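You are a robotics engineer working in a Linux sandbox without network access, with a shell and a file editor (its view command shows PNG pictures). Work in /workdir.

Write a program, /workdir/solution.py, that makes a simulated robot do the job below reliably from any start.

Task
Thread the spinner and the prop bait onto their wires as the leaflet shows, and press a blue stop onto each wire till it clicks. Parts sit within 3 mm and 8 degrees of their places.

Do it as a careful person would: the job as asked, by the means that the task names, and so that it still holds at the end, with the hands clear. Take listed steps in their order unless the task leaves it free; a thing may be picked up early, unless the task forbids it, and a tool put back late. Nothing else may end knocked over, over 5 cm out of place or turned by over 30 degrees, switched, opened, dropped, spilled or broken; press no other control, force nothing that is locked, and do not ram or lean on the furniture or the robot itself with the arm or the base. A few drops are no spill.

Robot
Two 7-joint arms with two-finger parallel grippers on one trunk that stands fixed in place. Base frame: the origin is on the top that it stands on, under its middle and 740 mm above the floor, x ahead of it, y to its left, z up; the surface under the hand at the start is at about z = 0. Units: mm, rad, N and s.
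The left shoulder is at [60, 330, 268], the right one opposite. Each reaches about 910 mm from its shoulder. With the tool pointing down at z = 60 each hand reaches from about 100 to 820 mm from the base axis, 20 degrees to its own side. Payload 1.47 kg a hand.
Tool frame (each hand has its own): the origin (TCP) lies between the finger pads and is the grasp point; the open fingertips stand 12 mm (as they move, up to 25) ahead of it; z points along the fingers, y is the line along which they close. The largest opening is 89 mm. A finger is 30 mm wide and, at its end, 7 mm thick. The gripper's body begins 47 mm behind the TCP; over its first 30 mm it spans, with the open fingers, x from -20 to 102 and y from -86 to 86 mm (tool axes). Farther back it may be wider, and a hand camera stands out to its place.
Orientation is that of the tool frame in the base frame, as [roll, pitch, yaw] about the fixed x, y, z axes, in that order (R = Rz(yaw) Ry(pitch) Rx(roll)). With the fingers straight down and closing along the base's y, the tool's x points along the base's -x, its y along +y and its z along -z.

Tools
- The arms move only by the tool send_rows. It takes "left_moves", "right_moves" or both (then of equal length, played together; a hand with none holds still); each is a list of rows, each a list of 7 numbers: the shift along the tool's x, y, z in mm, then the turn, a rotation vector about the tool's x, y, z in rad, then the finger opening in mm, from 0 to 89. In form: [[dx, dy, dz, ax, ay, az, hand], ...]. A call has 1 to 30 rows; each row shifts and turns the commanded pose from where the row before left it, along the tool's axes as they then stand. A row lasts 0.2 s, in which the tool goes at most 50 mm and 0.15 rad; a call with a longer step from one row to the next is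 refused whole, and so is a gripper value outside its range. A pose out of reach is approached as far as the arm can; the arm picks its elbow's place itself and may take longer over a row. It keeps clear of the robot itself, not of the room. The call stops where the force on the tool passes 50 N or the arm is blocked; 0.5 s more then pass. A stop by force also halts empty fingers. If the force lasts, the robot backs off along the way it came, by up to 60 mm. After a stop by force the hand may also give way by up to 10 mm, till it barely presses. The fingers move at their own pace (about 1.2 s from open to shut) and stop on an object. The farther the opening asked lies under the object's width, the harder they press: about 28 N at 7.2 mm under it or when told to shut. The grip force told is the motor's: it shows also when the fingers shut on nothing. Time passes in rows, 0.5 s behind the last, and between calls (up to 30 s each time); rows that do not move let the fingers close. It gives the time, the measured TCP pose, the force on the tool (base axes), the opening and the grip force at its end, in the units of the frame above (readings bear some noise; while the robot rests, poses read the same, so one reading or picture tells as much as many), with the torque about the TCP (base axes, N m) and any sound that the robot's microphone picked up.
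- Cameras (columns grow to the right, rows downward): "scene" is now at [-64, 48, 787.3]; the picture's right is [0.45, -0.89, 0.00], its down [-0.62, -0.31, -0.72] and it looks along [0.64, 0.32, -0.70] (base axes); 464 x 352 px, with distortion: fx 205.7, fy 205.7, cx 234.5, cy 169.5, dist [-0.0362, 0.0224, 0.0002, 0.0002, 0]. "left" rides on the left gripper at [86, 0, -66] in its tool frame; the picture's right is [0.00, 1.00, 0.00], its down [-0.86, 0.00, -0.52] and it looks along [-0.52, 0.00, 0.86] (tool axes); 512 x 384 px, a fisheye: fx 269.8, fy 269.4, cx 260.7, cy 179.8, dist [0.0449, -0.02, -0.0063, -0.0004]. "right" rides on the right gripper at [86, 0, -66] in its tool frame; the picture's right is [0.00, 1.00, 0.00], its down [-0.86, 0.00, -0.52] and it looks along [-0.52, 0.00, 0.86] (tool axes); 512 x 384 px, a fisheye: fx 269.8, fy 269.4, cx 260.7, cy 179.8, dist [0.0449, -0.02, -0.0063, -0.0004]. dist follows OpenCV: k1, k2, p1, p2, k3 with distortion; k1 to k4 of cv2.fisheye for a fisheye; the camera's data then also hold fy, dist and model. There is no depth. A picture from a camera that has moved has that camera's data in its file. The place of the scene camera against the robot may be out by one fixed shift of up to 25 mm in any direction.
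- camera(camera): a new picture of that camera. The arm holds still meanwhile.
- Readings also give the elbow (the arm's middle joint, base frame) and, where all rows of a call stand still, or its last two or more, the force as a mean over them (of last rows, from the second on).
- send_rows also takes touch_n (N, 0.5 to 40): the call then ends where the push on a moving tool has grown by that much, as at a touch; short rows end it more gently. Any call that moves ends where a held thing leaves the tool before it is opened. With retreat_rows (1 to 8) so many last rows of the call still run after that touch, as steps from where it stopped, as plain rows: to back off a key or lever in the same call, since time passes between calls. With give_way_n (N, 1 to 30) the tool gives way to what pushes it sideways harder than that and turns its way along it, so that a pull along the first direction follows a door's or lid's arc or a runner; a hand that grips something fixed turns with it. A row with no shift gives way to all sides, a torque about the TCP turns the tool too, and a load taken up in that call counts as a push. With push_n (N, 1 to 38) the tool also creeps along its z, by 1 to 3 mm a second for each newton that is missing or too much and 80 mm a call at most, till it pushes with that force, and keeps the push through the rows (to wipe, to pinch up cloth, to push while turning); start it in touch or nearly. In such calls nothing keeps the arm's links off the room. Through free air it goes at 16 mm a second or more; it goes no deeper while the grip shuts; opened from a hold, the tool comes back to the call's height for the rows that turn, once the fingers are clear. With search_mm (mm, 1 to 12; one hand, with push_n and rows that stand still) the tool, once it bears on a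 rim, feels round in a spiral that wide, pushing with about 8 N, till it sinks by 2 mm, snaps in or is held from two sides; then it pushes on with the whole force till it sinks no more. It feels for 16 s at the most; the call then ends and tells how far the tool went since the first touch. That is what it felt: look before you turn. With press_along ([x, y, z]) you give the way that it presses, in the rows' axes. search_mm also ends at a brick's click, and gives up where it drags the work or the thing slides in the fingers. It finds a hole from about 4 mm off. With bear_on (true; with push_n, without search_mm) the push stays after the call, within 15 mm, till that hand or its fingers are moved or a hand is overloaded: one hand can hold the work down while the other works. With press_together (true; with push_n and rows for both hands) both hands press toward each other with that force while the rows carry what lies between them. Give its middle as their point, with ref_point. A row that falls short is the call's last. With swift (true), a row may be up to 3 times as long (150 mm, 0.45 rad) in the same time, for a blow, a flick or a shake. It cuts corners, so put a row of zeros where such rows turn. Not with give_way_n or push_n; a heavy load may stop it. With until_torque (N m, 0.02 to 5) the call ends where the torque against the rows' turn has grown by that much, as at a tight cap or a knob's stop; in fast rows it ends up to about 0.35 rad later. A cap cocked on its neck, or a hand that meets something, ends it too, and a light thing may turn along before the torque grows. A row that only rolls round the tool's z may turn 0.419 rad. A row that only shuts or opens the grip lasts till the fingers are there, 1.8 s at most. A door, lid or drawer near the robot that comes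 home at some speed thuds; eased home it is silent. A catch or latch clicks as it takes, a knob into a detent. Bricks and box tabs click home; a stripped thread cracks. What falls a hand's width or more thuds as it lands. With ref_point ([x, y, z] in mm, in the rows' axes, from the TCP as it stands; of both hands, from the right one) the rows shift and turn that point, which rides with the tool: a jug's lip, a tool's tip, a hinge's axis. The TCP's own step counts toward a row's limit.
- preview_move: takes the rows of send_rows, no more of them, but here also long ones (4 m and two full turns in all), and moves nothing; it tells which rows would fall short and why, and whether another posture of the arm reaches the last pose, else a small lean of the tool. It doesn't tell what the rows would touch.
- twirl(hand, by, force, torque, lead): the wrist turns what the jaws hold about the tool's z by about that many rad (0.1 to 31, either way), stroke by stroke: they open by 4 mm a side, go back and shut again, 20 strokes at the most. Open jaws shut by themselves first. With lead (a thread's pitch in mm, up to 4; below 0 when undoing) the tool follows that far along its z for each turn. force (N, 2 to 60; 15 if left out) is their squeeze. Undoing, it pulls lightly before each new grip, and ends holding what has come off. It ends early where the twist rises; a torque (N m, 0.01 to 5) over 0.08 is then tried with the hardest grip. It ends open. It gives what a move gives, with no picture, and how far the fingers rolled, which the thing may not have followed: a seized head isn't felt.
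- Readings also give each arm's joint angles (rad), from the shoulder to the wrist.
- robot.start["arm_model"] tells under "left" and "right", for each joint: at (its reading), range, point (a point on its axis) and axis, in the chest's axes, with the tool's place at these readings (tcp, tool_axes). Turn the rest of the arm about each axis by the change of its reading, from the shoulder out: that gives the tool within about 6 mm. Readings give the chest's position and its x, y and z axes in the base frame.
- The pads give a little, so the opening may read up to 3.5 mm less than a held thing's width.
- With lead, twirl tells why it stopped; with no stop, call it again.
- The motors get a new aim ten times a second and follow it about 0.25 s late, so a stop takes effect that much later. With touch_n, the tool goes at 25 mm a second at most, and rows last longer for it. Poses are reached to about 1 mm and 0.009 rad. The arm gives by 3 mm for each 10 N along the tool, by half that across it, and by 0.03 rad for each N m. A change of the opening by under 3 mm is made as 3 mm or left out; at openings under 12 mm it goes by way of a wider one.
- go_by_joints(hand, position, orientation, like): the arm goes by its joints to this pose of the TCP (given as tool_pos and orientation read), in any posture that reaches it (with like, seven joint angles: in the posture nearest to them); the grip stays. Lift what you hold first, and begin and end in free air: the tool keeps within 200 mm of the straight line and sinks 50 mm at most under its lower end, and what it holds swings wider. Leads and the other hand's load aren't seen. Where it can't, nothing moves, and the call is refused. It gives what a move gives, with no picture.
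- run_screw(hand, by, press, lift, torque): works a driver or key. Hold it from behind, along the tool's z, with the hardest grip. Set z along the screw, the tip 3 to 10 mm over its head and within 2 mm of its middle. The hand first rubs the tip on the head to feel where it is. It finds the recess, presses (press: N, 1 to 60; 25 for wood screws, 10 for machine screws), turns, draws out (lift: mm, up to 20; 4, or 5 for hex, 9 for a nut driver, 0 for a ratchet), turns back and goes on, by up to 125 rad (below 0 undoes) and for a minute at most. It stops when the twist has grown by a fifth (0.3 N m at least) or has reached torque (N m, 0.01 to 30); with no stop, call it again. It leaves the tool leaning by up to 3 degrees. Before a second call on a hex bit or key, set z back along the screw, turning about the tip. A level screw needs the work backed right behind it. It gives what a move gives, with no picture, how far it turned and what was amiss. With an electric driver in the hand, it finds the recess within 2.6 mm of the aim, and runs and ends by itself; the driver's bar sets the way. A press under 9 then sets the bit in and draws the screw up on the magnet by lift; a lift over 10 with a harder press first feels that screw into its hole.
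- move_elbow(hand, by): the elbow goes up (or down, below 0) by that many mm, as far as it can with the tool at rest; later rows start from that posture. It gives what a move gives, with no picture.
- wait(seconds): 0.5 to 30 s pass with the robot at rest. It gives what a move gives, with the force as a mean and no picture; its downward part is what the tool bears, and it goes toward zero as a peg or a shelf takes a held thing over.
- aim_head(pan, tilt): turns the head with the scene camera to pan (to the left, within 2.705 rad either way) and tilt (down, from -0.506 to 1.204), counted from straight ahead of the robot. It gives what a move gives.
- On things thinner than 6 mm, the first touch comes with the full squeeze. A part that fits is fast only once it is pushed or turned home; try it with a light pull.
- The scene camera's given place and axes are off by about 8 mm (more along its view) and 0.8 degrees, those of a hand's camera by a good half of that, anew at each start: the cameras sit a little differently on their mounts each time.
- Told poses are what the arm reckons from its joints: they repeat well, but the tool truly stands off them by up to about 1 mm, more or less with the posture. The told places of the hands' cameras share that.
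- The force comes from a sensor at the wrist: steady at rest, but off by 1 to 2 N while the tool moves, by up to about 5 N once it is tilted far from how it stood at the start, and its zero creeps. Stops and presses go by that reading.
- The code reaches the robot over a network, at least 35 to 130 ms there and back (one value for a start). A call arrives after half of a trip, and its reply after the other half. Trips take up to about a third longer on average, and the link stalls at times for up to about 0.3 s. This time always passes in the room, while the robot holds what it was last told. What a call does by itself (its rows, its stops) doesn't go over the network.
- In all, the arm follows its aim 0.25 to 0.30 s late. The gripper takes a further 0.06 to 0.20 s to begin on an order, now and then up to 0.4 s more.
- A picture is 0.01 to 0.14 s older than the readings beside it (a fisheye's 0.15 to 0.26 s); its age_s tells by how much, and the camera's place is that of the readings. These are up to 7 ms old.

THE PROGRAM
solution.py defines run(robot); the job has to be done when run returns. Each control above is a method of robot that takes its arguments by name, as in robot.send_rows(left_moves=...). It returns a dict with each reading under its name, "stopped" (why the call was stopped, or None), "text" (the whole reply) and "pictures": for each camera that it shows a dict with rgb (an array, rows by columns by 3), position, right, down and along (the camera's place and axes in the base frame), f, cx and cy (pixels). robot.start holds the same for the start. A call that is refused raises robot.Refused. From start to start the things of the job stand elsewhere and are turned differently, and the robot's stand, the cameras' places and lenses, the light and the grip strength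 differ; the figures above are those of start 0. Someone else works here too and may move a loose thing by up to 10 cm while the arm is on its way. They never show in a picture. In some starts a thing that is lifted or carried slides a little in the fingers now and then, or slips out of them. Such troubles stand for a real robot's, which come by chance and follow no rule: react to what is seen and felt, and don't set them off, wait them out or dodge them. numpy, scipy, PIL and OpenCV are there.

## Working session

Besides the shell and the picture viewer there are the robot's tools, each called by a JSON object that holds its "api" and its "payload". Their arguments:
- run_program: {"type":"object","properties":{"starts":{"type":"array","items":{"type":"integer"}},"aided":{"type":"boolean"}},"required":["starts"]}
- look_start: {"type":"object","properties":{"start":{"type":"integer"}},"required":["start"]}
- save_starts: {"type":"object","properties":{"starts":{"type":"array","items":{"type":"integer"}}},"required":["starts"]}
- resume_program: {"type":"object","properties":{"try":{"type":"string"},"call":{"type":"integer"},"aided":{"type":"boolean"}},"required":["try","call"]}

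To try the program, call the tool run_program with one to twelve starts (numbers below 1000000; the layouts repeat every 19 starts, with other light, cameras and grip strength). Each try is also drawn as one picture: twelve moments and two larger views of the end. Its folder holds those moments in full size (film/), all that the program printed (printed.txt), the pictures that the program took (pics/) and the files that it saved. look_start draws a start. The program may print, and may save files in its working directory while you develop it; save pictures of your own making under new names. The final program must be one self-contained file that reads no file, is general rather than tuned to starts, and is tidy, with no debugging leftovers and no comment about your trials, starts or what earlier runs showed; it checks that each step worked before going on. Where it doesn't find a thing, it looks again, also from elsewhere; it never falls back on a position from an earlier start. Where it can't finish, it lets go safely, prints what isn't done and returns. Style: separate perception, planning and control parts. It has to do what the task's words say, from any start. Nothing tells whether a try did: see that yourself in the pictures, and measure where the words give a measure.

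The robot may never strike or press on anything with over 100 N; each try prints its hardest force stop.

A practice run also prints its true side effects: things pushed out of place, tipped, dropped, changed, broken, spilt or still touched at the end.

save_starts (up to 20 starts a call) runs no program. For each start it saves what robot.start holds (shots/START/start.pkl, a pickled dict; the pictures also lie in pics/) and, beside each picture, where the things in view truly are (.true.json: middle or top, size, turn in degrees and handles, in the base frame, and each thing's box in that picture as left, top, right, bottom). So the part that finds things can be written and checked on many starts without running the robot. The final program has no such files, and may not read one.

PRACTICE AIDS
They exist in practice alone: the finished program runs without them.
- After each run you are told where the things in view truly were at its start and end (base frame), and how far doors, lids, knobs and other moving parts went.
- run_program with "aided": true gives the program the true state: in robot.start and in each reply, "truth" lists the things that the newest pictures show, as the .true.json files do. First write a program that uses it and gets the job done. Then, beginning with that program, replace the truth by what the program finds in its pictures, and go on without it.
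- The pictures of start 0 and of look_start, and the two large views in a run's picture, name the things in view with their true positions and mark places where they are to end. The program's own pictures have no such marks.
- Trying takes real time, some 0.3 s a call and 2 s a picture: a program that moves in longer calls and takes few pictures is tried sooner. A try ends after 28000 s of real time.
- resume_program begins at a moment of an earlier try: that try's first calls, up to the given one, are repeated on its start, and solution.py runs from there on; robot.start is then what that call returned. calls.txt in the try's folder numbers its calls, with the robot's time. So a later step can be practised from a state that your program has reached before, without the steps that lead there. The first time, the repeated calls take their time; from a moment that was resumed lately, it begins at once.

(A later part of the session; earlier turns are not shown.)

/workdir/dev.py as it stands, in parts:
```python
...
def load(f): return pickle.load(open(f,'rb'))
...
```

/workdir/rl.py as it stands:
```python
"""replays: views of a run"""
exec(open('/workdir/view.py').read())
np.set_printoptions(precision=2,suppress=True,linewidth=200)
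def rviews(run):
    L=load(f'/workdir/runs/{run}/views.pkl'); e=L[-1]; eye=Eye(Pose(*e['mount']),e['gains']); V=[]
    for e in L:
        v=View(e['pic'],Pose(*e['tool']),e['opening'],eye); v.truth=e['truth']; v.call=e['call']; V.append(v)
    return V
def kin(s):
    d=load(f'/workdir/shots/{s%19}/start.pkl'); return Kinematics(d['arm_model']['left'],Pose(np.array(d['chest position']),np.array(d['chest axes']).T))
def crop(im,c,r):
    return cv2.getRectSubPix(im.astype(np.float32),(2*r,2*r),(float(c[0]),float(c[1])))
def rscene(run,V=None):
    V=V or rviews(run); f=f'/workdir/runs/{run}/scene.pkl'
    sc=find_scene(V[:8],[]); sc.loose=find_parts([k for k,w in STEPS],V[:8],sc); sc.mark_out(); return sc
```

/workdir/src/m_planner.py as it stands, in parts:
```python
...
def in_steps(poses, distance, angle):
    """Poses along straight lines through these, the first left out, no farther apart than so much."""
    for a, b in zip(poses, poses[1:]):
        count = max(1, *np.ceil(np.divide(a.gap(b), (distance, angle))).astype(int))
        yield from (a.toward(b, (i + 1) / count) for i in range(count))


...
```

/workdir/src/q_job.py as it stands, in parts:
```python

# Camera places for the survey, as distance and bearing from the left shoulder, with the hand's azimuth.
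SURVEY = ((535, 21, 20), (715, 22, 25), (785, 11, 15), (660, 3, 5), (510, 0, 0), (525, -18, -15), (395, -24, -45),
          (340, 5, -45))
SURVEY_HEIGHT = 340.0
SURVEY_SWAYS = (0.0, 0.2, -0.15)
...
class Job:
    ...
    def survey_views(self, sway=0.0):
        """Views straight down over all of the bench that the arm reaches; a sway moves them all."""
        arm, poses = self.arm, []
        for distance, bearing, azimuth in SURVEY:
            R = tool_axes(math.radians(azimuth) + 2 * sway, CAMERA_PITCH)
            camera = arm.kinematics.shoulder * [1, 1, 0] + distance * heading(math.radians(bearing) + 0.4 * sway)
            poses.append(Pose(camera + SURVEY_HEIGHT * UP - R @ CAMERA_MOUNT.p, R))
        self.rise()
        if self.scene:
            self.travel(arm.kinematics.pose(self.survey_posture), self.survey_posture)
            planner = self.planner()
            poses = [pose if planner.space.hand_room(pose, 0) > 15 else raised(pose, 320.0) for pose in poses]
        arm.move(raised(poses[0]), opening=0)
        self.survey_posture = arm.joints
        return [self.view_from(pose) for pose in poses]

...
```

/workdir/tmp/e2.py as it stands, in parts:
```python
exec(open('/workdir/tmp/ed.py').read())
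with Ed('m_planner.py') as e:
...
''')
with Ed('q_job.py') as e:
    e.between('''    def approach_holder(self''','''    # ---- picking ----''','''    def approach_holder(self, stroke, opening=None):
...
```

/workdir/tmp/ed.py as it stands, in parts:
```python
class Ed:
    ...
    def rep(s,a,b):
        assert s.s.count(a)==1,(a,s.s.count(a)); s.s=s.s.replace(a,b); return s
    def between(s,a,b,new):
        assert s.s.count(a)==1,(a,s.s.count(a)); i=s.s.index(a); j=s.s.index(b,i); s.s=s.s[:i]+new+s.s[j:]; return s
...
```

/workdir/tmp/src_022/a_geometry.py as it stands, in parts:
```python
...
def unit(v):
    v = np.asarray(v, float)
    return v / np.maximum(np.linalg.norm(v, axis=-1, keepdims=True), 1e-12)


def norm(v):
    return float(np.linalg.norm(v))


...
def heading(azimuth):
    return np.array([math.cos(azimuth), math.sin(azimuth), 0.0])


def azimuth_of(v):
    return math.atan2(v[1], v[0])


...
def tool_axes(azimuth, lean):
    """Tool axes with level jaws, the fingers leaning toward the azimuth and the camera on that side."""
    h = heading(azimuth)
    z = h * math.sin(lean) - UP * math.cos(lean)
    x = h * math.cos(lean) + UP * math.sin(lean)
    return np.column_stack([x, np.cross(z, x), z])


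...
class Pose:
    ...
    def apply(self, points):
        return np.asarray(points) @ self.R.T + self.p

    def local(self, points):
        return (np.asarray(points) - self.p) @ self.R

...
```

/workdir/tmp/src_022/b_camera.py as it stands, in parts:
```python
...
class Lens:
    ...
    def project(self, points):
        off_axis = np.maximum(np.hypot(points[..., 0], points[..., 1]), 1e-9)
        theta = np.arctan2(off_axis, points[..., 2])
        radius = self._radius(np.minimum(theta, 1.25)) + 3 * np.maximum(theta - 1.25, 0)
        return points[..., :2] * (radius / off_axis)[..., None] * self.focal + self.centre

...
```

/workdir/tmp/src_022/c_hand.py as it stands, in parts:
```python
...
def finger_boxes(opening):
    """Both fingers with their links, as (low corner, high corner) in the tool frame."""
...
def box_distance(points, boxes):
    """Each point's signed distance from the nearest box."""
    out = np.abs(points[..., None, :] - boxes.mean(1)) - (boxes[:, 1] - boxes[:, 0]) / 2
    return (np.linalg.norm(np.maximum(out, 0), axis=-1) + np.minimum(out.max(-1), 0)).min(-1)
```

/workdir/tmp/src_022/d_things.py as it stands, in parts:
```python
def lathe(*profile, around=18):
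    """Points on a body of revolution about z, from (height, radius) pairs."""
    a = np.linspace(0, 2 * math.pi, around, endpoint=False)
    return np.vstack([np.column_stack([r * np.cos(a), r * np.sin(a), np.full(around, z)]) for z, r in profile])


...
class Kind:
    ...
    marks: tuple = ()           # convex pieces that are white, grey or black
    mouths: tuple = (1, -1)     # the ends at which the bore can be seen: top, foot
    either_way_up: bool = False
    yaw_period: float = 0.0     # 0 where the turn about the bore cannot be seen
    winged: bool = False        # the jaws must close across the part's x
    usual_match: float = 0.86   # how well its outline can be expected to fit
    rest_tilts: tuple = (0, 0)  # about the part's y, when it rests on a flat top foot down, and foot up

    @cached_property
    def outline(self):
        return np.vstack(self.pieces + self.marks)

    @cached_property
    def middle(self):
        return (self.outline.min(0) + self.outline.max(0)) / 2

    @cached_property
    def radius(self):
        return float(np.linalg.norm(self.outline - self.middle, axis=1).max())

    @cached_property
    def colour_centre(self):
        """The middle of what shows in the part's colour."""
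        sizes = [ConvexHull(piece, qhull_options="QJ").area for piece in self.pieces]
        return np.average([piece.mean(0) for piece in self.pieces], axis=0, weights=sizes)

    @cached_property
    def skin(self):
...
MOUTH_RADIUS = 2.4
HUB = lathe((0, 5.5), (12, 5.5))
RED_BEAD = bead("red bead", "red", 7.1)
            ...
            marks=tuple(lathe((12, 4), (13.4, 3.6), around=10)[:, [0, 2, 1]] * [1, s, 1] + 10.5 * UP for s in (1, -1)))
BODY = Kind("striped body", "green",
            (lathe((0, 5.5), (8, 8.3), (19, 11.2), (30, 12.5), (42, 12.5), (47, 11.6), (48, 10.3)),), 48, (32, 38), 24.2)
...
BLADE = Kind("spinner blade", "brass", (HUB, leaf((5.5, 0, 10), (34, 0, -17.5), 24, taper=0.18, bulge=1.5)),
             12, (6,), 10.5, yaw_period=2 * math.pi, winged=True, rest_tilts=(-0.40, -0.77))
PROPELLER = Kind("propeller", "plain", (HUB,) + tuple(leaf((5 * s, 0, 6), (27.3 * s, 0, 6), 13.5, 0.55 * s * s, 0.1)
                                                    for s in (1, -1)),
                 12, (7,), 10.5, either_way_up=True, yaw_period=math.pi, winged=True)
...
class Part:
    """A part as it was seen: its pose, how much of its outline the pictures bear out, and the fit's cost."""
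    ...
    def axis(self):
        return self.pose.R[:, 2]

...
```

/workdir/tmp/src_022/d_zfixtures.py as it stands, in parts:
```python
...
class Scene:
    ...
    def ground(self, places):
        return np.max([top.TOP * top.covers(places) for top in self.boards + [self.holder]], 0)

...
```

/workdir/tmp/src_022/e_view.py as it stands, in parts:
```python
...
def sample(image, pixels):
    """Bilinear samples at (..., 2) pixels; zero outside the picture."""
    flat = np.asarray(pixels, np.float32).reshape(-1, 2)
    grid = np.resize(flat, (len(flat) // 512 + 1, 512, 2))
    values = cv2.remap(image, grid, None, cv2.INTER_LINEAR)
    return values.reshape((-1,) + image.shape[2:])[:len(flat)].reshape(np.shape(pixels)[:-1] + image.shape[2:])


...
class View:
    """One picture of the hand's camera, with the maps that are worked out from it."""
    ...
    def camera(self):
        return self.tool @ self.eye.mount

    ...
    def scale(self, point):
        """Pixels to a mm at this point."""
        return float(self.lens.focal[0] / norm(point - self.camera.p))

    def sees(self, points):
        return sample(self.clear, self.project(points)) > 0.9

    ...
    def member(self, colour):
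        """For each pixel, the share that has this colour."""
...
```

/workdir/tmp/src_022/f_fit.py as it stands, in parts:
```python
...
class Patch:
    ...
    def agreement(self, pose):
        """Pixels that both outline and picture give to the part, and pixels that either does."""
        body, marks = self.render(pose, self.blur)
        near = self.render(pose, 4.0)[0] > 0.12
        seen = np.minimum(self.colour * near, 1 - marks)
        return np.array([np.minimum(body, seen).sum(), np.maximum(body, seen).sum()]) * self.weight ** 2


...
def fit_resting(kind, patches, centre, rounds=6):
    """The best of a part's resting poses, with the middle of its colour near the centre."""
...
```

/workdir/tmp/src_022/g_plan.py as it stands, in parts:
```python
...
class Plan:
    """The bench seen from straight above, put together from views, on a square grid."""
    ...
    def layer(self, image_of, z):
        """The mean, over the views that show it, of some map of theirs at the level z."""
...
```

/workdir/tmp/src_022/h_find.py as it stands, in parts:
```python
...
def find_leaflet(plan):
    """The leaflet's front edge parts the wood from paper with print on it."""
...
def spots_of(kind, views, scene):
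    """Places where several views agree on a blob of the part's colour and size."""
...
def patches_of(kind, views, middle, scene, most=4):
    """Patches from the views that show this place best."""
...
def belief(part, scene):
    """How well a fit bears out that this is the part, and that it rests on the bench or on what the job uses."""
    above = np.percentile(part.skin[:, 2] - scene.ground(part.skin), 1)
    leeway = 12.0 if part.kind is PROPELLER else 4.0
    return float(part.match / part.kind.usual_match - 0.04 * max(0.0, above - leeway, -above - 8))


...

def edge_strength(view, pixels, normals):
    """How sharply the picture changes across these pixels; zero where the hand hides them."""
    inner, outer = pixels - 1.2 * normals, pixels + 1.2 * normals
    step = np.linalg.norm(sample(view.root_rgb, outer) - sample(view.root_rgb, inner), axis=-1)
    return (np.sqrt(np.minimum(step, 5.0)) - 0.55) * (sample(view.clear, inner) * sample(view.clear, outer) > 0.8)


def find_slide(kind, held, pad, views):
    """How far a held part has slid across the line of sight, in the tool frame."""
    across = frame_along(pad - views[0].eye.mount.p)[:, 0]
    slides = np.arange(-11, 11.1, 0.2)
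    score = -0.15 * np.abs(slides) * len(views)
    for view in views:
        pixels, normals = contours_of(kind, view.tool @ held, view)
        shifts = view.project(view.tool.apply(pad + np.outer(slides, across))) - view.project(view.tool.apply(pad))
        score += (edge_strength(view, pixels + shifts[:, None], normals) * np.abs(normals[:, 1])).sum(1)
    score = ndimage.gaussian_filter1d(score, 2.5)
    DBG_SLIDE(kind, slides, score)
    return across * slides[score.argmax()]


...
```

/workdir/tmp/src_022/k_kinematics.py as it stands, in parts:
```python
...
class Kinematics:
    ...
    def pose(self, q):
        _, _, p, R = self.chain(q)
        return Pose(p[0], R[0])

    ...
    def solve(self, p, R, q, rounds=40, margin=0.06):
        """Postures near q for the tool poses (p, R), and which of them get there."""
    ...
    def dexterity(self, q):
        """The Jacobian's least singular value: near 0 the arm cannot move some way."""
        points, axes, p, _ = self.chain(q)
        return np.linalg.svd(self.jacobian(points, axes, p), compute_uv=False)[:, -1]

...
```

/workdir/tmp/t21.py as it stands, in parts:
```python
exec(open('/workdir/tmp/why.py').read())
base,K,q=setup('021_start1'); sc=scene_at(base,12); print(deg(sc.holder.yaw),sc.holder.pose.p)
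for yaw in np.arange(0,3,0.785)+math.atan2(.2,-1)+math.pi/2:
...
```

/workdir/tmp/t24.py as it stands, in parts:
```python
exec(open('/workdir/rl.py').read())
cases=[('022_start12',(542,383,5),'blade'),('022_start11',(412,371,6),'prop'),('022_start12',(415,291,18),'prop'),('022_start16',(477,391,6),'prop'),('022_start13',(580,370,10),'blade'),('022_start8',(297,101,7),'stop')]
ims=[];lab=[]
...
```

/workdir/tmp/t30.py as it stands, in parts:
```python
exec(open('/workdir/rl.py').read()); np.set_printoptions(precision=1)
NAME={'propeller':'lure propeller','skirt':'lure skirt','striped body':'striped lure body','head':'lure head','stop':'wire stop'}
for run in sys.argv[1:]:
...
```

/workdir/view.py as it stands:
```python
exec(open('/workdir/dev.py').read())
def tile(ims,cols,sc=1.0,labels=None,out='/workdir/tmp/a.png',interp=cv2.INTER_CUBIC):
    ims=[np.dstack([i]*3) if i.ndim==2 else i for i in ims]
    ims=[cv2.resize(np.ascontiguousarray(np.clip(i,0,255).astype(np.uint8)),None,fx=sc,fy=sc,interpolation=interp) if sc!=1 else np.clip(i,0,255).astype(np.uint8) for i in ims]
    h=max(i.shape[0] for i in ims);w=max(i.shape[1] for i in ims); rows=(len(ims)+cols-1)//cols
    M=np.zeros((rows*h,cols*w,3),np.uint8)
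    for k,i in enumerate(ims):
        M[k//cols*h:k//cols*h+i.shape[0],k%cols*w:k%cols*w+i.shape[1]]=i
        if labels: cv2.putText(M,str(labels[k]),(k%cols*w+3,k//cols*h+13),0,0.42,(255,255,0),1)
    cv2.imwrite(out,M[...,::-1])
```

```bash
cd /workdir; cat > tmp/t31.py <<'EOF'
exec(open('/workdir/rl.py').read()); np.set_printoptions(precision=1)
cases=[('021_start1',PROPELLER,[409,206,26]),('022_start12',PROPELLER,[395,272,26]),('022_start12',PROPELLER,[429,220,26]),('022_start10',BLADE,[672,555,18]),('022_start11',WHITE_BEAD,[568,150,7]),('022_start11',WHITE_BEAD,[408,453,7]),('022_start11',PROPELLER,[399,287,26]),('022_start11',PROPELLER,[447,246,26]),('022_start16',STOP,[740,311,7]),('022_start16',STOP,[346,392,7])]
ims=[];lab=[];C={}
for run,kind,p in cases:
    if run not in C: V=rviews(run); C[run]=V[:8],rscene(run,V)
    V,sc=C[run]; p=np.array(p,float)
    if any(q.kind is kind and norm(q.middle-p)<5 for q in sc.loose): continue
    sp=[s for s in spots_of(kind,V,sc) if norm((s-p)[:2])<25]
    fits=[fit_resting(kind,patches_of(kind,V,s,sc),s,3) for s in sp]
    print(run,kind.name,p,'seen',[int(v.sees(p)) for v in V],'spots',sp,[(f.middle,f.axis,round(f.match,2),round(belief(f,sc),2)) for f in fits])
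    vs=sorted([v for v in V if v.sees(p)],key=lambda v:-v.scale(p))[:3]; vs+=[vs[-1]]*(3-len(vs))
    for v in vs: ims.append(crop(v.rgb,v.project(p),40)); lab.append(run[4:]+kind.name[:5])
    for v in vs: ims.append(crop(v.member(kind.colour)*255,v.project(p),40)); lab.append('')
tile(ims,6,2.2,lab)
EOF
python tmp/t31.py
```

```text
021_start1 propeller [409. 206.  26.] seen [0, 0, 0, 0, 0, 0, 1, 1] spots [array([395.9, 194.1,  19. ])] [(array([399.2, 197.8,  24.3]), array([-0.5,  0. ,  0.8]), 0.64, 0.74)]
022_start12 propeller [429. 220.  26.] seen [0, 0, 0, 0, 0, 0, 1, 1] spots [array([442.5, 228.2,  23. ])] [(array([440.1, 227. ,  28.9]), array([ 0.3, -0.5,  0.8]), 0.53, 0.61)]
022_start10 spinner blade [672. 555.  18.] seen [1, 1, 0, 1, 1, 1, 0, 1] spots [array([684.8, 550.1,  11. ])] [(array([678.6, 551.4,  13.3]), array([ 0.6, -0.6,  0.5]), 0.71, 0.63)]
022_start11 white bead [408. 453.   7.] seen [0, 0, 0, 0, 0, 1, 1, 1] spots [array([407.8, 453.4,  11. ])] [(array([407.3, 452.7,  14.8]), array([-0.,  0.,  1.]), 0.69, 0.65)]
022_start11 propeller [447. 246.  26.] seen [1, 0, 0, 0, 1, 0, 1, 1] spots [array([456.6, 258.7,  25. ])] [(array([454.3, 256.2,  27.5]), array([ 0.6, -0.4,  0.7]), 0.58, 0.68)]
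022_start16 stop [346. 392.   7.] seen [0, 0, 0, 0, 0, 0, 0, 0] spots [] []Traceback (most recent call last):
  File "/workdir/tmp/t31.py", line 11, in <module>
    vs=sorted([v for v in V if v.sees(p)],key=lambda v:-v.scale(p))[:3]; vs+=[vs[-1]]*(3-len(vs))
                                                                              ~~^^^^
IndexError: list index out of range
```

View /workdir/tmp/a.png

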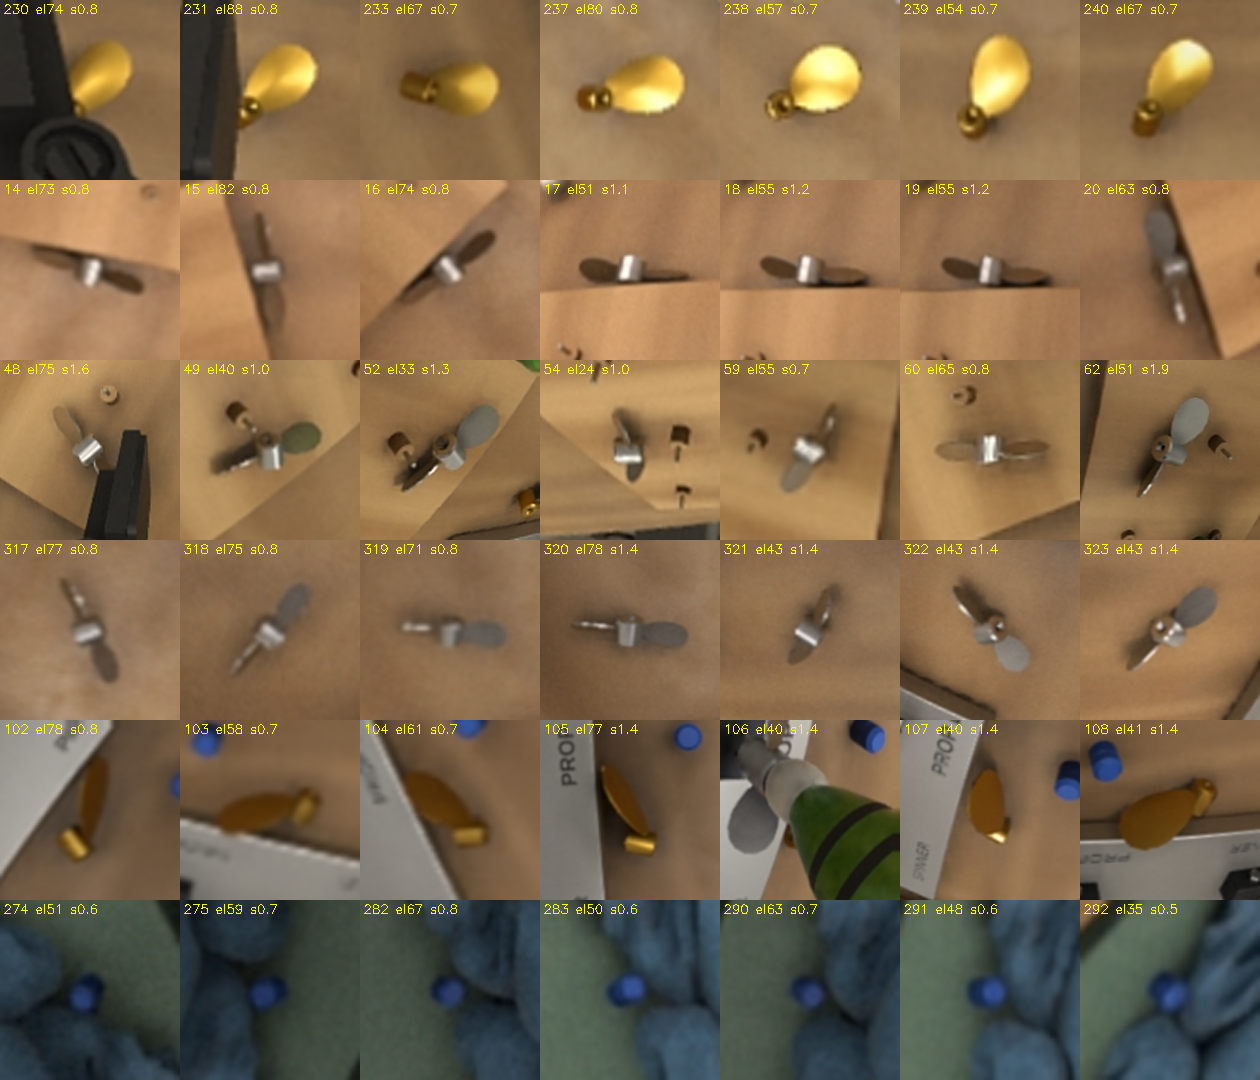

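```bash
cd /workdir; sed -i 's/    vs=sorted(\[v for v in V if v.sees(p)\]/    if not any(v.sees(p) for v in V): continue\n    vs=sorted([v for v in V if v.sees(p)]/; s/tile(ims,6,2.2,lab)/tile(ims,6,1.6,lab,out="tmp\/b.png")/' tmp/t31.py; python tmp/t31.py >/dev/null; cat > tmp/t32.py <<'EOF'
exec(open('/workdir/rl.py').read()); np.set_printoptions(precision=1)
V=rviews('022_start16')[:8]; P=Plan(V,(550,350),560,2.0)
im=np.dstack([P.layer(lambda v:v.rgb[...,c],5) for c in range(3)])
pts=np.dstack([P.places,np.full(P.places.shape[:2],7.)]); n=sum(v.sees(pts)*(unit(v.camera.p-pts)[...,2]>0.5) for v in V)
im2=cv2.applyColorMap((np.minimum(n,4)*60).astype(np.uint8),cv2.COLORMAP_VIRIDIS)[...,::-1].copy()
px=lambda p:tuple(np.round((np.array(p[:2])-P.places[0,0])/2).astype(int).tolist())
for f in glob.glob('shots/*/pics/*.true.json'):
    d=json.load(open(f)); d=d if isinstance(d,list) else d.get('things',[])
    for t in d:
        if any(w in t['name'] for w in ('bead','stop','lure','bullet','blade')) and 'board' not in t['name'] and 'centre' in t: cv2.circle(im2,px(t['centre']),2,(255,0,0),-1)
for r in (250,880): cv2.circle(im2,px((60,330)),r//2,(255,255,255),1)
tile([im,im2,cv2.resize(cv2.imread('tmp/b.png')[...,::-1],(560,466))],3,0.85)
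EOF
python tmp/t32.py
```

```text
(no output)
```

View /workdir/tmp/a.png

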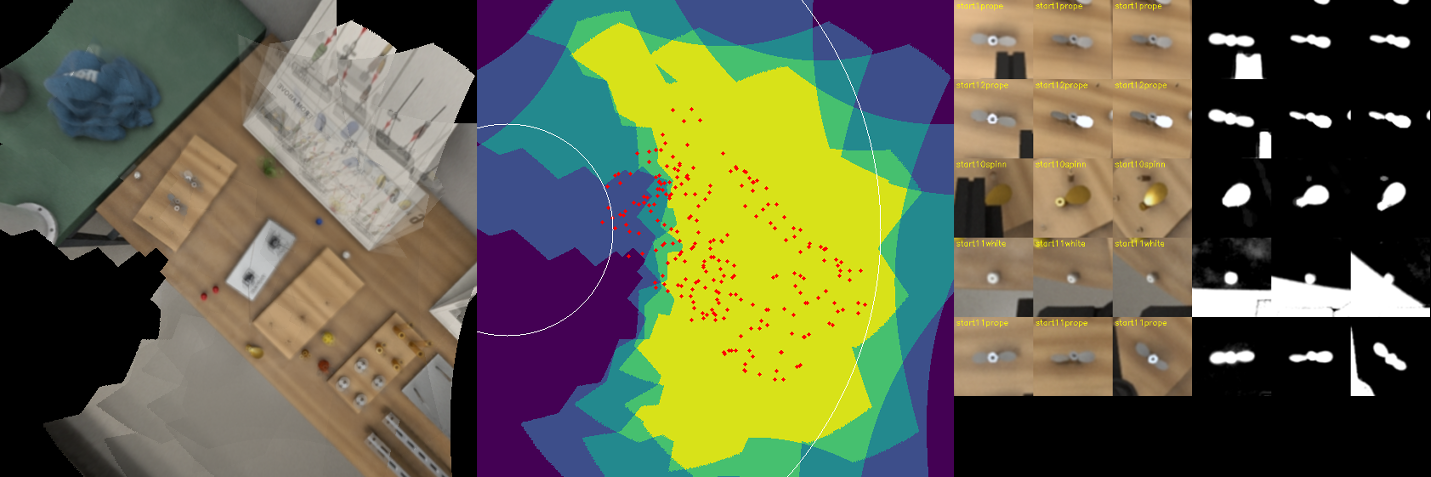

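```bash
cd /workdir; cat > tmp/t33.py <<'EOF'
exec(open('/workdir/rl.py').read()); np.set_printoptions(precision=1)
V0=rviews('022_start16')[:8]; K=kin(16); ims=[]
pts0=[]
for f in glob.glob('shots/*/pics/*.true.json'):
    d=json.load(open(f)); d=d if isinstance(d,list) else d.get('things',[])
    pts0+=[t['centre'] for t in d if any(w in t['name'] for w in ('bead','stop','lure','bullet','blade')) and 'board' not in t['name'] and 'centre' in t]
for S in ([(470,27,27,0),(560,22,20,31),(715,22,25,31),(785,11,15,31),(660,3,5,31),(530,0,0,31),(540,-18,-15,31),(450,-22,-25,5),(440,3,0,0)],):
    V=[]; q=np.array(load('shots/16/start.pkl')['left_joint angles'])
    for d,b,a,l in S:
        R=tool_axes(math.radians(a),math.radians(l)); c=K.shoulder*[1,1,0]+d*heading(math.radians(b))+340*UP; T=Pose(c-R@CAMERA_MOUNT.p,R); V.append(View(V0[0].picture,T,0,V0[0].eye))
        for p in in_steps((K.pose(q),T),40,0.2): q,ok=K.solve(p.p,p.R,q); q=q[0]
        print(T.p,q,ok,K.dexterity(q).round(2))
    P=Plan(V,(550,350),560,2.0); pts=np.dstack([P.places,np.full(P.places.shape[:2],7.)]); n=sum(v.sees(pts)*(unit(v.camera.p-pts)[...,2]>0.6) for v in V)
    im2=cv2.applyColorMap((np.minimum(n,4)*60).astype(np.uint8),cv2.COLORMAP_VIRIDIS)[...,::-1].copy()
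    px=lambda p:tuple(np.round((np.array(p[:2])-P.places[0,0])/2).astype(int).tolist())
    for p in pts0: cv2.circle(im2,px(p),2,(255,0,0),-1)
    for r in (250,880): cv2.circle(im2,px((60,330)),r//2,(255,255,255),1)
    ims.append(im2)
tile(ims,2,0.7)
EOF
python tmp/t33.py
```

```text
[401.6 503.9 273.4] [-0.6 -0.3  0.1  2.2  0.   1.2 -0. ] [ True] [0.5]
[541.7 526.  238.2] [-0.5 -0.1  0.1  2.4  0.1  0.4 -0.1] [ True] [0.2]
[686.8 580.8 238.2] [-0.5  0.4  0.1  1.8 -0.2  0.5  0.2] [ True] [0.3]
[792.  469.3 238.2] [-0.3  0.6  0.2  1.4 -0.2  0.6  0.2] [ True] [0.3]
[679.3 360.9 238.2] [-0.3  0.2  0.3  2.  -0.2  0.4  0.2] [ True] [0.3]
[550.1 329.9 238.2] [-0.3 -0.2  0.3  2.5  0.2  0.4 -0.1] [ True] [0.2]
[535.  173.4 238.2] [-0.2 -0.2  0.5  2.4  0.2  0.4 -0.1] [ True] [0.2]
[404.3 195.4 266. ] [-0.1 -0.5  0.4  2.4  0.2  1.1 -0.2] [ True] [0.5]
[412.8 352.9 273.4] [-0.3 -0.4  0.2  2.3  0.1  1.2 -0.1] [ True] [0.5]
```

View /workdir/tmp/a.png

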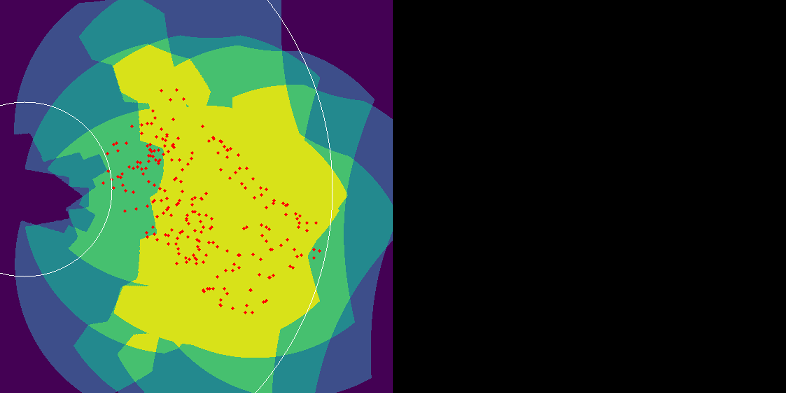

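```bash
cd /workdir; cat > tmp/t34.py <<'EOF'
exec(open('/workdir/rl.py').read()); np.set_printoptions(precision=0)
S=[(470,27,27,0),(560,22,20,31),(715,22,25,31),(785,11,15,31),(660,3,5,31),(530,0,0,31),(540,-18,-15,31),(450,-22,-25,5),(440,3,0,0)]
names={}
for s in range(19):
    T={}
    for f in glob.glob(f'shots/{s}/pics/*.true.json'):
        d=json.load(open(f)); d=d if isinstance(d,list) else d.get('things',[])
        for t in d: T[(t['name'],str(t.get('centre',t.get('top'))))]=t
    for t in T.values():
        c=t.get('centre',t.get('top')); sz=t.get('size')
        if c and sz and c[2]+sz[2]/2>120: names.setdefault(t['name'],[]).append((s,c,sz,t.get('yaw')))
for n,l in names.items(): print(n,len(l),l[:3])
EOF
python tmp/t34.py | cut -c1-330; cat > tmp/t35.py <<'EOF'
exec(open('/workdir/rl.py').read()); np.set_printoptions(precision=0)
S=[(470,27,27,0),(560,22,20,31),(715,22,25,31),(785,11,15,31),(660,3,5,31),(530,0,0,31),(540,-18,-15,31),(450,-22,-25,5),(440,3,0,0)]
for run in sys.argv[1:]:
    V=rviews(run)[:8]; centre=np.mean([v.camera.p for v in V],0)+[40,0,0]; L=find_leaflet(Plan(V,centre,440,3.0)); K=kin(int(run.split('start')[1])); P=[]
    for d,b,a,l in S:
        R=tool_axes(math.radians(a),math.radians(l)); c=K.shoulder*[1,1,0]+d*heading(math.radians(b))+340*UP; P.append(Pose(c-R@CAMERA_MOUNT.p,R))
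    B=np.concatenate([PALM_BOXES,finger_boxes(0)])
    print(run,L.pose.p,round(math.degrees(azimuth_of(L.pose.R[:,0]))),np.array([box_distance(p.local(L.points),B).min() for p in P]))
EOF
python tmp/t35.py 021_start0 021_start1 021_start4 021_start6 022_start7 022_start8 022_start10 022_start11 022_start12 022_start13 022_start16 022_start17
```

```text
wire holder 19 [(0, [643.0, 297.0, 88.0], [180.0, 80.0, 176.0], -134.0), (1, [610.0, 348.0, 88.0], [180.0, 80.0, 176.0], 36.0), (2, [611.0, 316.0, 88.0], [180.0, 80.0, 176.0], -109.0)]
leaflet 2 [(2, [777.0, 163.0, 133.0], [420.0, 193.0, 265.0], -135.0), (18, [753.0, 158.0, 133.0], [420.0, 193.0, 265.0], -134.0)]
021_start0 [708. 230.   0.] -135 [457. 375. 317. 186. 186. 247. 157. 233. 337.]
021_start1 [708. 232.   0.] -135 [457. 375. 316. 185. 186. 246. 156. 233. 337.]
021_start4 [745. 266.   0.] -135 [458. 376. 318. 186. 187. 248. 157. 242. 338.]
021_start6 [707. 227.   0.] -135 [459. 377. 318. 187. 188. 248. 158. 235. 339.]
022_start7 [708. 231.   0.] -135 [457. 376. 317. 186. 186. 247. 157. 234. 337.]
022_start8 [683. 226.   0.] -135 [444. 362. 304. 173. 173. 234. 144. 220. 324.]
022_start10 [708. 229.   0.] -135 [458. 377. 318. 187. 187. 248. 158. 235. 338.]
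022_start11 [708. 231.   0.] -135 [457. 375. 316. 185. 186. 246. 156. 233. 337.]
022_start12 [707. 228.   0.] -135 [458. 377. 318. 187. 187. 248. 158. 235. 338.]
022_start13 [711. 230.   0.] -135 [459. 378. 319. 188. 188. 249. 159. 236. 339.]
022_start16 [709. 230.   0.] -135 [458. 377. 318. 187. 187. 248. 158. 235. 338.]
022_start17 [695. 237.   0.] -135 [445. 363. 305. 174. 174. 235. 145. 221. 325.]
```

```bash
cd /workdir; cat > tmp/e3.py <<'EOF'
exec(open('/workdir/tmp/ed.py').read())
with Ed('q_job.py') as e:
    e.between('# Camera places for the survey','SURVEY_HEIGHT =','''# Camera places for the survey, as distance and bearing from the left shoulder, with the hand's azimuth and lean.
SURVEY = ((470, 27, 27, 0), (560, 22, 20, 31), (715, 22, 25, 31), (785, 11, 15, 31), (660, 3, 5, 31), (530, 0, 0, 31),
          (540, -18, -15, 31), (450, -22, -25, 5), (440, 3, 0, 0))
''')
    e.rep('''        for distance, bearing, azimuth in SURVEY:
            R = tool_axes(math.radians(azimuth) + 2 * sway, CAMERA_PITCH)''','''        for distance, bearing, azimuth, lean in SURVEY:
            R = tool_axes(math.radians(azimuth) + 2 * sway, math.radians(lean))''')
with Ed('d_things.py') as e:
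    e.rep('''    @cached_property
    def skin(self):
        """Points about''','''    @cached_property
    def rims(self):
        """Points on the rims of a winged part's hub and wings, and the rims' directions there."""
        loops = [lathe((z, HUB_RADIUS), around=10) for z in (0, self.height)] + [wing[:24] for wing in self.pieces[1:]]
        points = np.vstack(loops)
        directions = np.vstack([unit(np.roll(loop, -1, 0) - np.roll(loop, 1, 0)) for loop in loops])
        shown = (np.arange(len(points)) < 20) | (np.hypot(points[:, 0], points[:, 1]) > HUB_RADIUS + 2)
        return points[shown], directions[shown]

    @cached_property
    def skin(self):
        """Points about''')
    e.rep("HUB = lathe((0, 5.5), (12, 5.5))","HUB_RADIUS = 5.5\nHUB = lathe((0, HUB_RADIUS), (12, HUB_RADIUS))")
with Ed('h_find.py') as e:
    e.between('def edge_strength(','def find_slide(','')
with Ed('f_fit.py') as e:
    e.s+='''

def edge_strength(view, pixels, normals, reach=1.2):
    """How sharply the picture changes across these pixels; zero where the hand hides them."""
    inner, outer = pixels - reach * normals, pixels + reach * normals
    step = np.linalg.norm(sample(view.root_rgb, outer) - sample(view.root_rgb, inner), axis=-1)
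    return (np.sqrt(np.minimum(step, 5.0)) - 0.55) * (sample(view.clear, inner) * sample(view.clear, outer) > 0.8)


def rim_strength(kind, places, axes, views, reach=1.2):
    """For many poses of a winged part, how much of an edge the views show along its rims and its hub's sides."""
    rims, along_rims = (lines @ axes.transpose(0, 2, 1) for lines in kind.rims)
    bores, total, count = axes[:, None, :, 2], 0.0, 8.0
    spine = bores * np.linspace(1.5, kind.height - 1.5, 5)[:, None]
    directions = np.hstack([along_rims, np.repeat(bores, 2 * spine.shape[1], 1)])
    for view in views:
        across = HUB_RADIUS * unit(np.cross(bores, places[:, None] - view.camera.p))
        points = places[:, None] + np.hstack([rims, spine + across, spine - across])
        pixels = view.project(points)
        strength = edge_strength(view, pixels, unit(view.project(points + 0.2 * directions) - pixels)[..., ::-1] * [1, -1], reach)
        total, count = total + np.minimum(strength, 1.0).sum(1), count + (strength != 0).sum(1)
    return total / count


def fit_rims(kind, views, spot, ground):
    """The resting pose of a winged part that the edges round a spot bear out best, whatever its faces mirror."""
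    chance = np.random.default_rng(0)

    def merit(places, axes, reach):
        above = places[:, 2] + (axes[:, 2] @ kind.outline.T).min(1) - ground
        return rim_strength(kind, places, axes, views, reach) - 0.02 * np.maximum(0, -above - 1)

    axes = Rotation.from_quat(chance.normal(size=(6000, 4))).as_matrix()
    axes = axes[np.argsort(np.ptp(axes[:, 2] @ kind.outline.T, axis=1))[:1800]]
    anchors = np.array([piece.mean(0) for piece in kind.pieces] + [kind.colour_centre])
    places = spot - (axes @ anchors[chance.integers(len(anchors), size=len(axes)), :, None])[..., 0]
    for keep, brood, spread, reach in ((60, 14, 2.5, 3.0), (30, 20, 1.8, 2.2), (14, 30, 1.2, 1.6), (8, 40, 0.8, 1.2),
                                       (4, 60, 0.5, 1.2), (2, 80, 0.3, 1.2), (1, 120, 0.2, 1.2)):
        best = np.argsort(-merit(places, axes, reach))[:keep]
        change = spread * chance.normal(size=(keep, brood, 6)) * [0.7, 0.7, 0.7, 0.08, 0.04, 0.04] * (np.arange(brood) > 0)[:, None]
        turned = axes[best, None] @ Rotation.from_rotvec(change[..., 3:].reshape(-1, 3)).as_matrix().reshape(keep, brood, 3, 3)
        places = (places[best, None] + change[..., :3] + (axes[best, None] - turned) @ kind.colour_centre).reshape(-1, 3)
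        axes = turned.reshape(-1, 3, 3)
    merits = merit(places, axes, 1.2)
    return Part(kind, Pose(places[merits.argmax()], axes[merits.argmax()]), float(merits.max()))
'''
EOF
python tmp/e3.py
cat > tmp/t36.py <<'EOF'
exec(open('/workdir/rl.py').read()); np.set_printoptions(precision=1)
NAME={'propeller':'lure propeller','skirt':'lure skirt','striped body':'striped lure body','head':'lure head','stop':'wire stop'}
cases=[('021_start1',PROPELLER,[409,206,26],0,8),('022_start12',PROPELLER,[429,220,26],0,8),('022_start10',BLADE,[672,555,18],0,8),('022_start11',PROPELLER,[447,246,26],0,8),
('022_start12',BLADE,[542,383,6],230,241),('022_start11',PROPELLER,[412,371,6],14,21),('022_start12',PROPELLER,[415,291,18],48,63),('022_start16',PROPELLER,[477,391,6],317,320),('022_start16',PROPELLER,[477,391,6],320,326)]
ims=[];lab=[];C={}
def draw(v,part,r=32):
    c=v.project(part.middle); s=4; im=cv2.resize(crop(v.rgb,c,r),None,fx=s,fy=s,interpolation=cv2.INTER_CUBIC).clip(0,255).astype(np.uint8)
    for p in v.project(part.pose.apply(part.kind.rims[0])): cv2.circle(im,tuple(np.round((p-c+r)*s).astype(int).tolist()),1,(0,255,255),-1)
    return cv2.resize(im,(150,150),interpolation=cv2.INTER_AREA)
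for run,kind,p,a,b in cases:
    if run not in C: V=rviews(run); C[run]=V,rscene(run,V)
    V,sc=C[run]; V=V[a:b]; p=np.array(p,float)
    t=min((t for v in V for t in v.truth if t['name']==NAME.get(kind.name,kind.name)),key=lambda t:norm(p-t['centre']))
    sp=[s for s in spots_of(kind,V,sc) if norm((s-p)[:2])<30]
    print(run,kind.name,'truth',t['centre'],t.get('yaw'),t.get('tilt'),'spots',sp)
    for s in sp or [p+[3,2,0]]:
        P=patches_of(kind,V,s,sc,6); f=fit_resting(kind,P,s,3); vs=[x.view for x in P]; t0=time.time(); g=fit_rims(kind,vs,s,sc.ground(s)); dt=time.time()-t0
        both,either=np.sum([x.agreement(g.pose) for x in P],0)
        for n,x in (('colour',f),('rims  ',g)): print('   ',n,x.middle,'yaw',round(math.degrees(x.yaw)),'tilt',round(math.degrees(math.acos(x.axis[2]))),'col',round(f.match if x is f else both/either,2),'edge',rim_strength(kind,x.pose.p[None],x.pose.R[None],vs).round(2).tolist(),len(vs),round(dt,1))
    ims+=[draw(v,g) for v in (vs*4)[:4]]; lab+=[run[4:]]*4
tile(ims,8,1,lab)
EOF
python tmp/t36.py
```

```text
021_start1 propeller truth [409.0, 206.0, 26.0] -139.0 0 spots [array([395.9, 194.1,  19. ])]
    colour [399.2 197.8  24.3] yaw 44 tilt 32 col 0.64 edge [0.32] 3 0.2
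    rims   [408.8 207.2  24.9] yaw -140 tilt 3 col 0.8 edge [0.78] 3 0.2
022_start12 propeller truth [429.0, 220.0, 26.0] -146.0 0 spots [array([442.5, 228.2,  23. ])]
    colour [440.1 227.   28.9] yaw 34 tilt 35 col 0.53 edge [0.23] 4 0.2
    rims   [429.8 220.4  28. ] yaw 34 tilt 172 col 0.78 edge [0.83] 4 0.2
022_start10 spinner blade truth [672.0, 555.0, 18.0] -45.0 23 spots [array([684.8, 550.1,  11. ])]
    colour [677.9 550.8  14.6] yaw 163 tilt 60 col 0.71 edge [0.44] 6 0.3
    rims   [673.6 553.2  16. ] yaw -37 tilt 135 col 0.78 edge [0.76] 6 0.3
022_start11 propeller truth [447.0, 246.0, 26.0] -131.0 0 spots [array([456.6, 258.7,  25. ])]
    colour [454.4 256.1  26.8] yaw 49 tilt 48 col 0.57 edge [0.25] 5 0.3
    rims   [446.2 246.7  26.2] yaw 48 tilt 5 col 0.79 edge [0.72] 5 0.3
022_start12 spinner blade truth [542.0, 383.0, 5.0] -70.0 136 spots [array([543.5, 377.6,   3. ])]
    colour [542.3 382.3   5.5] yaw -70 tilt 137 col 0.86 edge [0.88] 6 0.3
    rims   [542.3 382.3   5. ] yaw -68 tilt 140 col 0.85 edge [0.9] 6 0.3
022_start11 propeller truth [412.0, 371.0, 6.0] 133.0 99 spots [array([410.9, 369.5,   9. ])]
    colour [411.3 370.3   9. ] yaw 112 tilt 90 col 0.46 edge [0.54] 6 0.4
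    rims   [412.  369.9   6. ] yaw -47 tilt 101 col 0.3 edge [0.84] 6 0.4
022_start12 propeller truth [415.0, 291.0, 18.0] -76.0 99 spots [array([415.3, 291.9,  21. ])]
    colour [415.7 291.   20.9] yaw 110 tilt 82 col 0.5 edge [0.46] 6 0.3
    rims   [415.3 291.5  18.3] yaw -76 tilt 102 col 0.52 edge [0.74] 6 0.3
022_start16 propeller truth [477.0, 391.0, 6.0] -87.0 80 spots [array([478.8, 392.7,   7. ])]
    colour [476.1 391.5  11.1] yaw 88 tilt 101 col 0.64 edge [0.55] 3 0.2
    rims   [477.  390.8  11.7] yaw 92 tilt 157 col 0.52 edge [0.61] 3 0.2
022_start16 propeller truth [477.0, 391.0, 6.0] -87.0 80 spots [array([476.8, 391. ,   9. ])]
    colour [475.9 391.    9.3] yaw 90 tilt 96 col 0.67 edge [0.47] 6 0.4
    rims   [476.8 390.8   6.3] yaw 93 tilt 80 col 0.64 edge [0.6] 6 0.4
```

View /workdir/tmp/a.png

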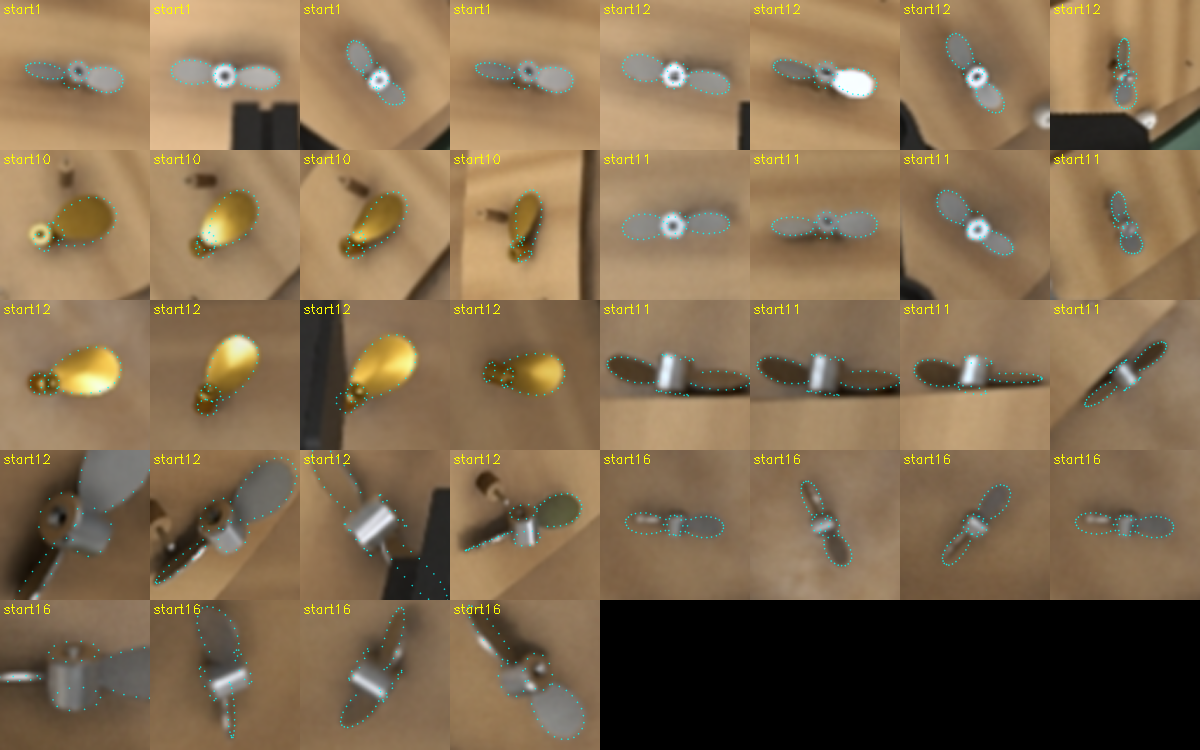

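```bash
cd /workdir; cat > tmp/t37.py <<'EOF'
exec(open('/workdir/rl.py').read()); np.set_printoptions(precision=1)
NAME={'propeller':'lure propeller'}
R={}
for run in sys.argv[1:]:
    V=rviews(run); sc=rscene(run,V); V=V[:8]; T=[t for v in V for t in v.truth]
    for kind in (PROPELLER,BLADE):
        for s in spots_of(kind,V,sc):
            P=patches_of(kind,V,s,sc)
            if not P: continue
            vs=[x.view for x in P]; g=fit_rims(kind,vs,s,sc.ground(s)); both,either=np.sum([x.agreement(g.pose) for x in P],0)
            t=min(T,key=lambda t:norm((g.middle-t.get('centre',[0,0,0]))[:2])); true=t['name']==NAME.get(kind.name,kind.name) and norm((g.middle-t['centre'])[:2])<5
            above=g.skin[:,2].min()-sc.ground(g.middle)
            R.setdefault((kind.name,true),[]).append((round(g.match,2),round(both/either,2),len(vs),round(above),t['name'][-8:] if not true else ''))
for k,l in R.items(): print(k,len(l),[tuple(map(lambda x:x if isinstance(x,str) else float(x),a)) for a in sorted(l,reverse=not k[1])[:14]])
EOF
python tmp/t37.py 021_start0 021_start1 021_start4 021_start6 022_start7 022_start8 022_start10 022_start11 022_start12 022_start13 022_start16 022_start17
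```

```text
('propeller', False) 500 [(0.81, 0.49000000953674316, 2.0, 1.0, 'humb nut'), (0.81, 0.33000001311302185, 3.0, 11.0, 'humb nut'), (0.8, 0.5099999904632568, 3.0, 21.0, 'humb nut'), (0.8, 0.33000001311302185, 2.0, 2.0, 'humb nut'), (0.8, 0.2800000011920929, 2.0, 3.0, 'humb nut'), (0.79, 0.47999998927116394, 3.0, 10.0, 'humb nut'), (0.79, 0.4699999988079071, 2.0, 6.0, 'humb nut'), (0.79, 0.44999998807907104, 1.0, 1.0, 'humb nut'), (0.79, 0.4300000071525574, 2.0, 3.0, 'humb nut'), (0.79, 0.4000000059604645, 3.0, 9.0, 'humb nut'), (0.79, 0.3799999952316284, 4.0, 14.0, 're skirt'), (0.78, 0.5299999713897705, 3.0, 16.0, 'humb nut'), (0.78, 0.49000000953674316, 3.0, 16.0, 'humb nut'), (0.78, 0.4399999976158142, 2.0, 4.0, 'humb nut')]
('propeller', True) 29 [(0.61, 0.8600000143051147, 2.0, 7.0, ''), (0.64, 0.8500000238418579, 1.0, 0.0, ''), (0.66, 0.7599999904632568, 2.0, 6.0, ''), (0.67, 0.7699999809265137, 4.0, 7.0, ''), (0.67, 0.800000011920929, 2.0, 7.0, ''), (0.7, 0.8299999833106995, 2.0, 9.0, ''), (0.71, 0.7699999809265137, 4.0, 7.0, ''), (0.71, 0.7699999809265137, 4.0, 8.0, ''), (0.71, 0.800000011920929, 3.0, 8.0, ''), (0.72, 0.7900000214576721, 4.0, 8.0, ''), (0.73, 0.7799999713897705, 4.0, 7.0, ''), (0.73, 0.7799999713897705, 4.0, 8.0, ''), (0.73, 0.7900000214576721, 3.0, 9.0, ''), (0.74, 0.7699999809265137, 4.0, 7.0, '')]
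('spinner blade', True) 12 [(0.73, 0.8299999833106995, 4.0, -3.0, ''), (0.79, 0.7799999713897705, 4.0, -1.0, ''), (0.83, 0.8299999833106995, 4.0, 3.0, ''), (0.83, 0.8399999737739563, 4.0, -1.0, ''), (0.83, 0.8399999737739563, 4.0, 4.0, ''), (0.85, 0.7799999713897705, 4.0, 1.0, ''), (0.85, 0.800000011920929, 4.0, 0.0, ''), (0.85, 0.8500000238418579, 4.0, -1.0, ''), (0.87, 0.8199999928474426, 4.0, -1.0, ''), (0.87, 0.8199999928474426, 4.0, -1.0, ''), (0.9, 0.8399999737739563, 4.0, -1.0, ''), (0.9, 0.8399999737739563, 4.0, -1.0, '')]
('spinner blade', False) 35 [(0.78, 0.36000001430511475, 4.0, -1.0, 't weight'), (0.77, 0.41999998688697815, 4.0, -1.0, 't weight'), (0.73, 0.3199999928474426, 4.0, -1.0, 'ure head'), (0.7, 0.4699999988079071, 4.0, 0.0, 't weight'), (0.69, 0.33000001311302185, 4.0, -1.0, 'ure head'), (0.69, 0.15000000596046448, 4.0, 6.0, 'ure body'), (0.68, 0.3700000047683716, 4.0, 0.0, 't weight'), (0.68, 0.2199999988079071, 4.0, 2.0, 'ure body'), (0.67, 0.44999998807907104, 4.0, 6.0, 'ure head'), (0.67, 0.3499999940395355, 4.0, -1.0, 't weight'), (0.67, 0.3400000035762787, 4.0, -1.0, 't weight'), (0.65, 0.3799999952316284, 4.0, 7.0, 'ure head'), (0.65, 0.33000001311302185, 4.0, -1.0, 'ure head'), (0.63, 0.4300000071525574, 4.0, 5.0, 'ure head')]
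```

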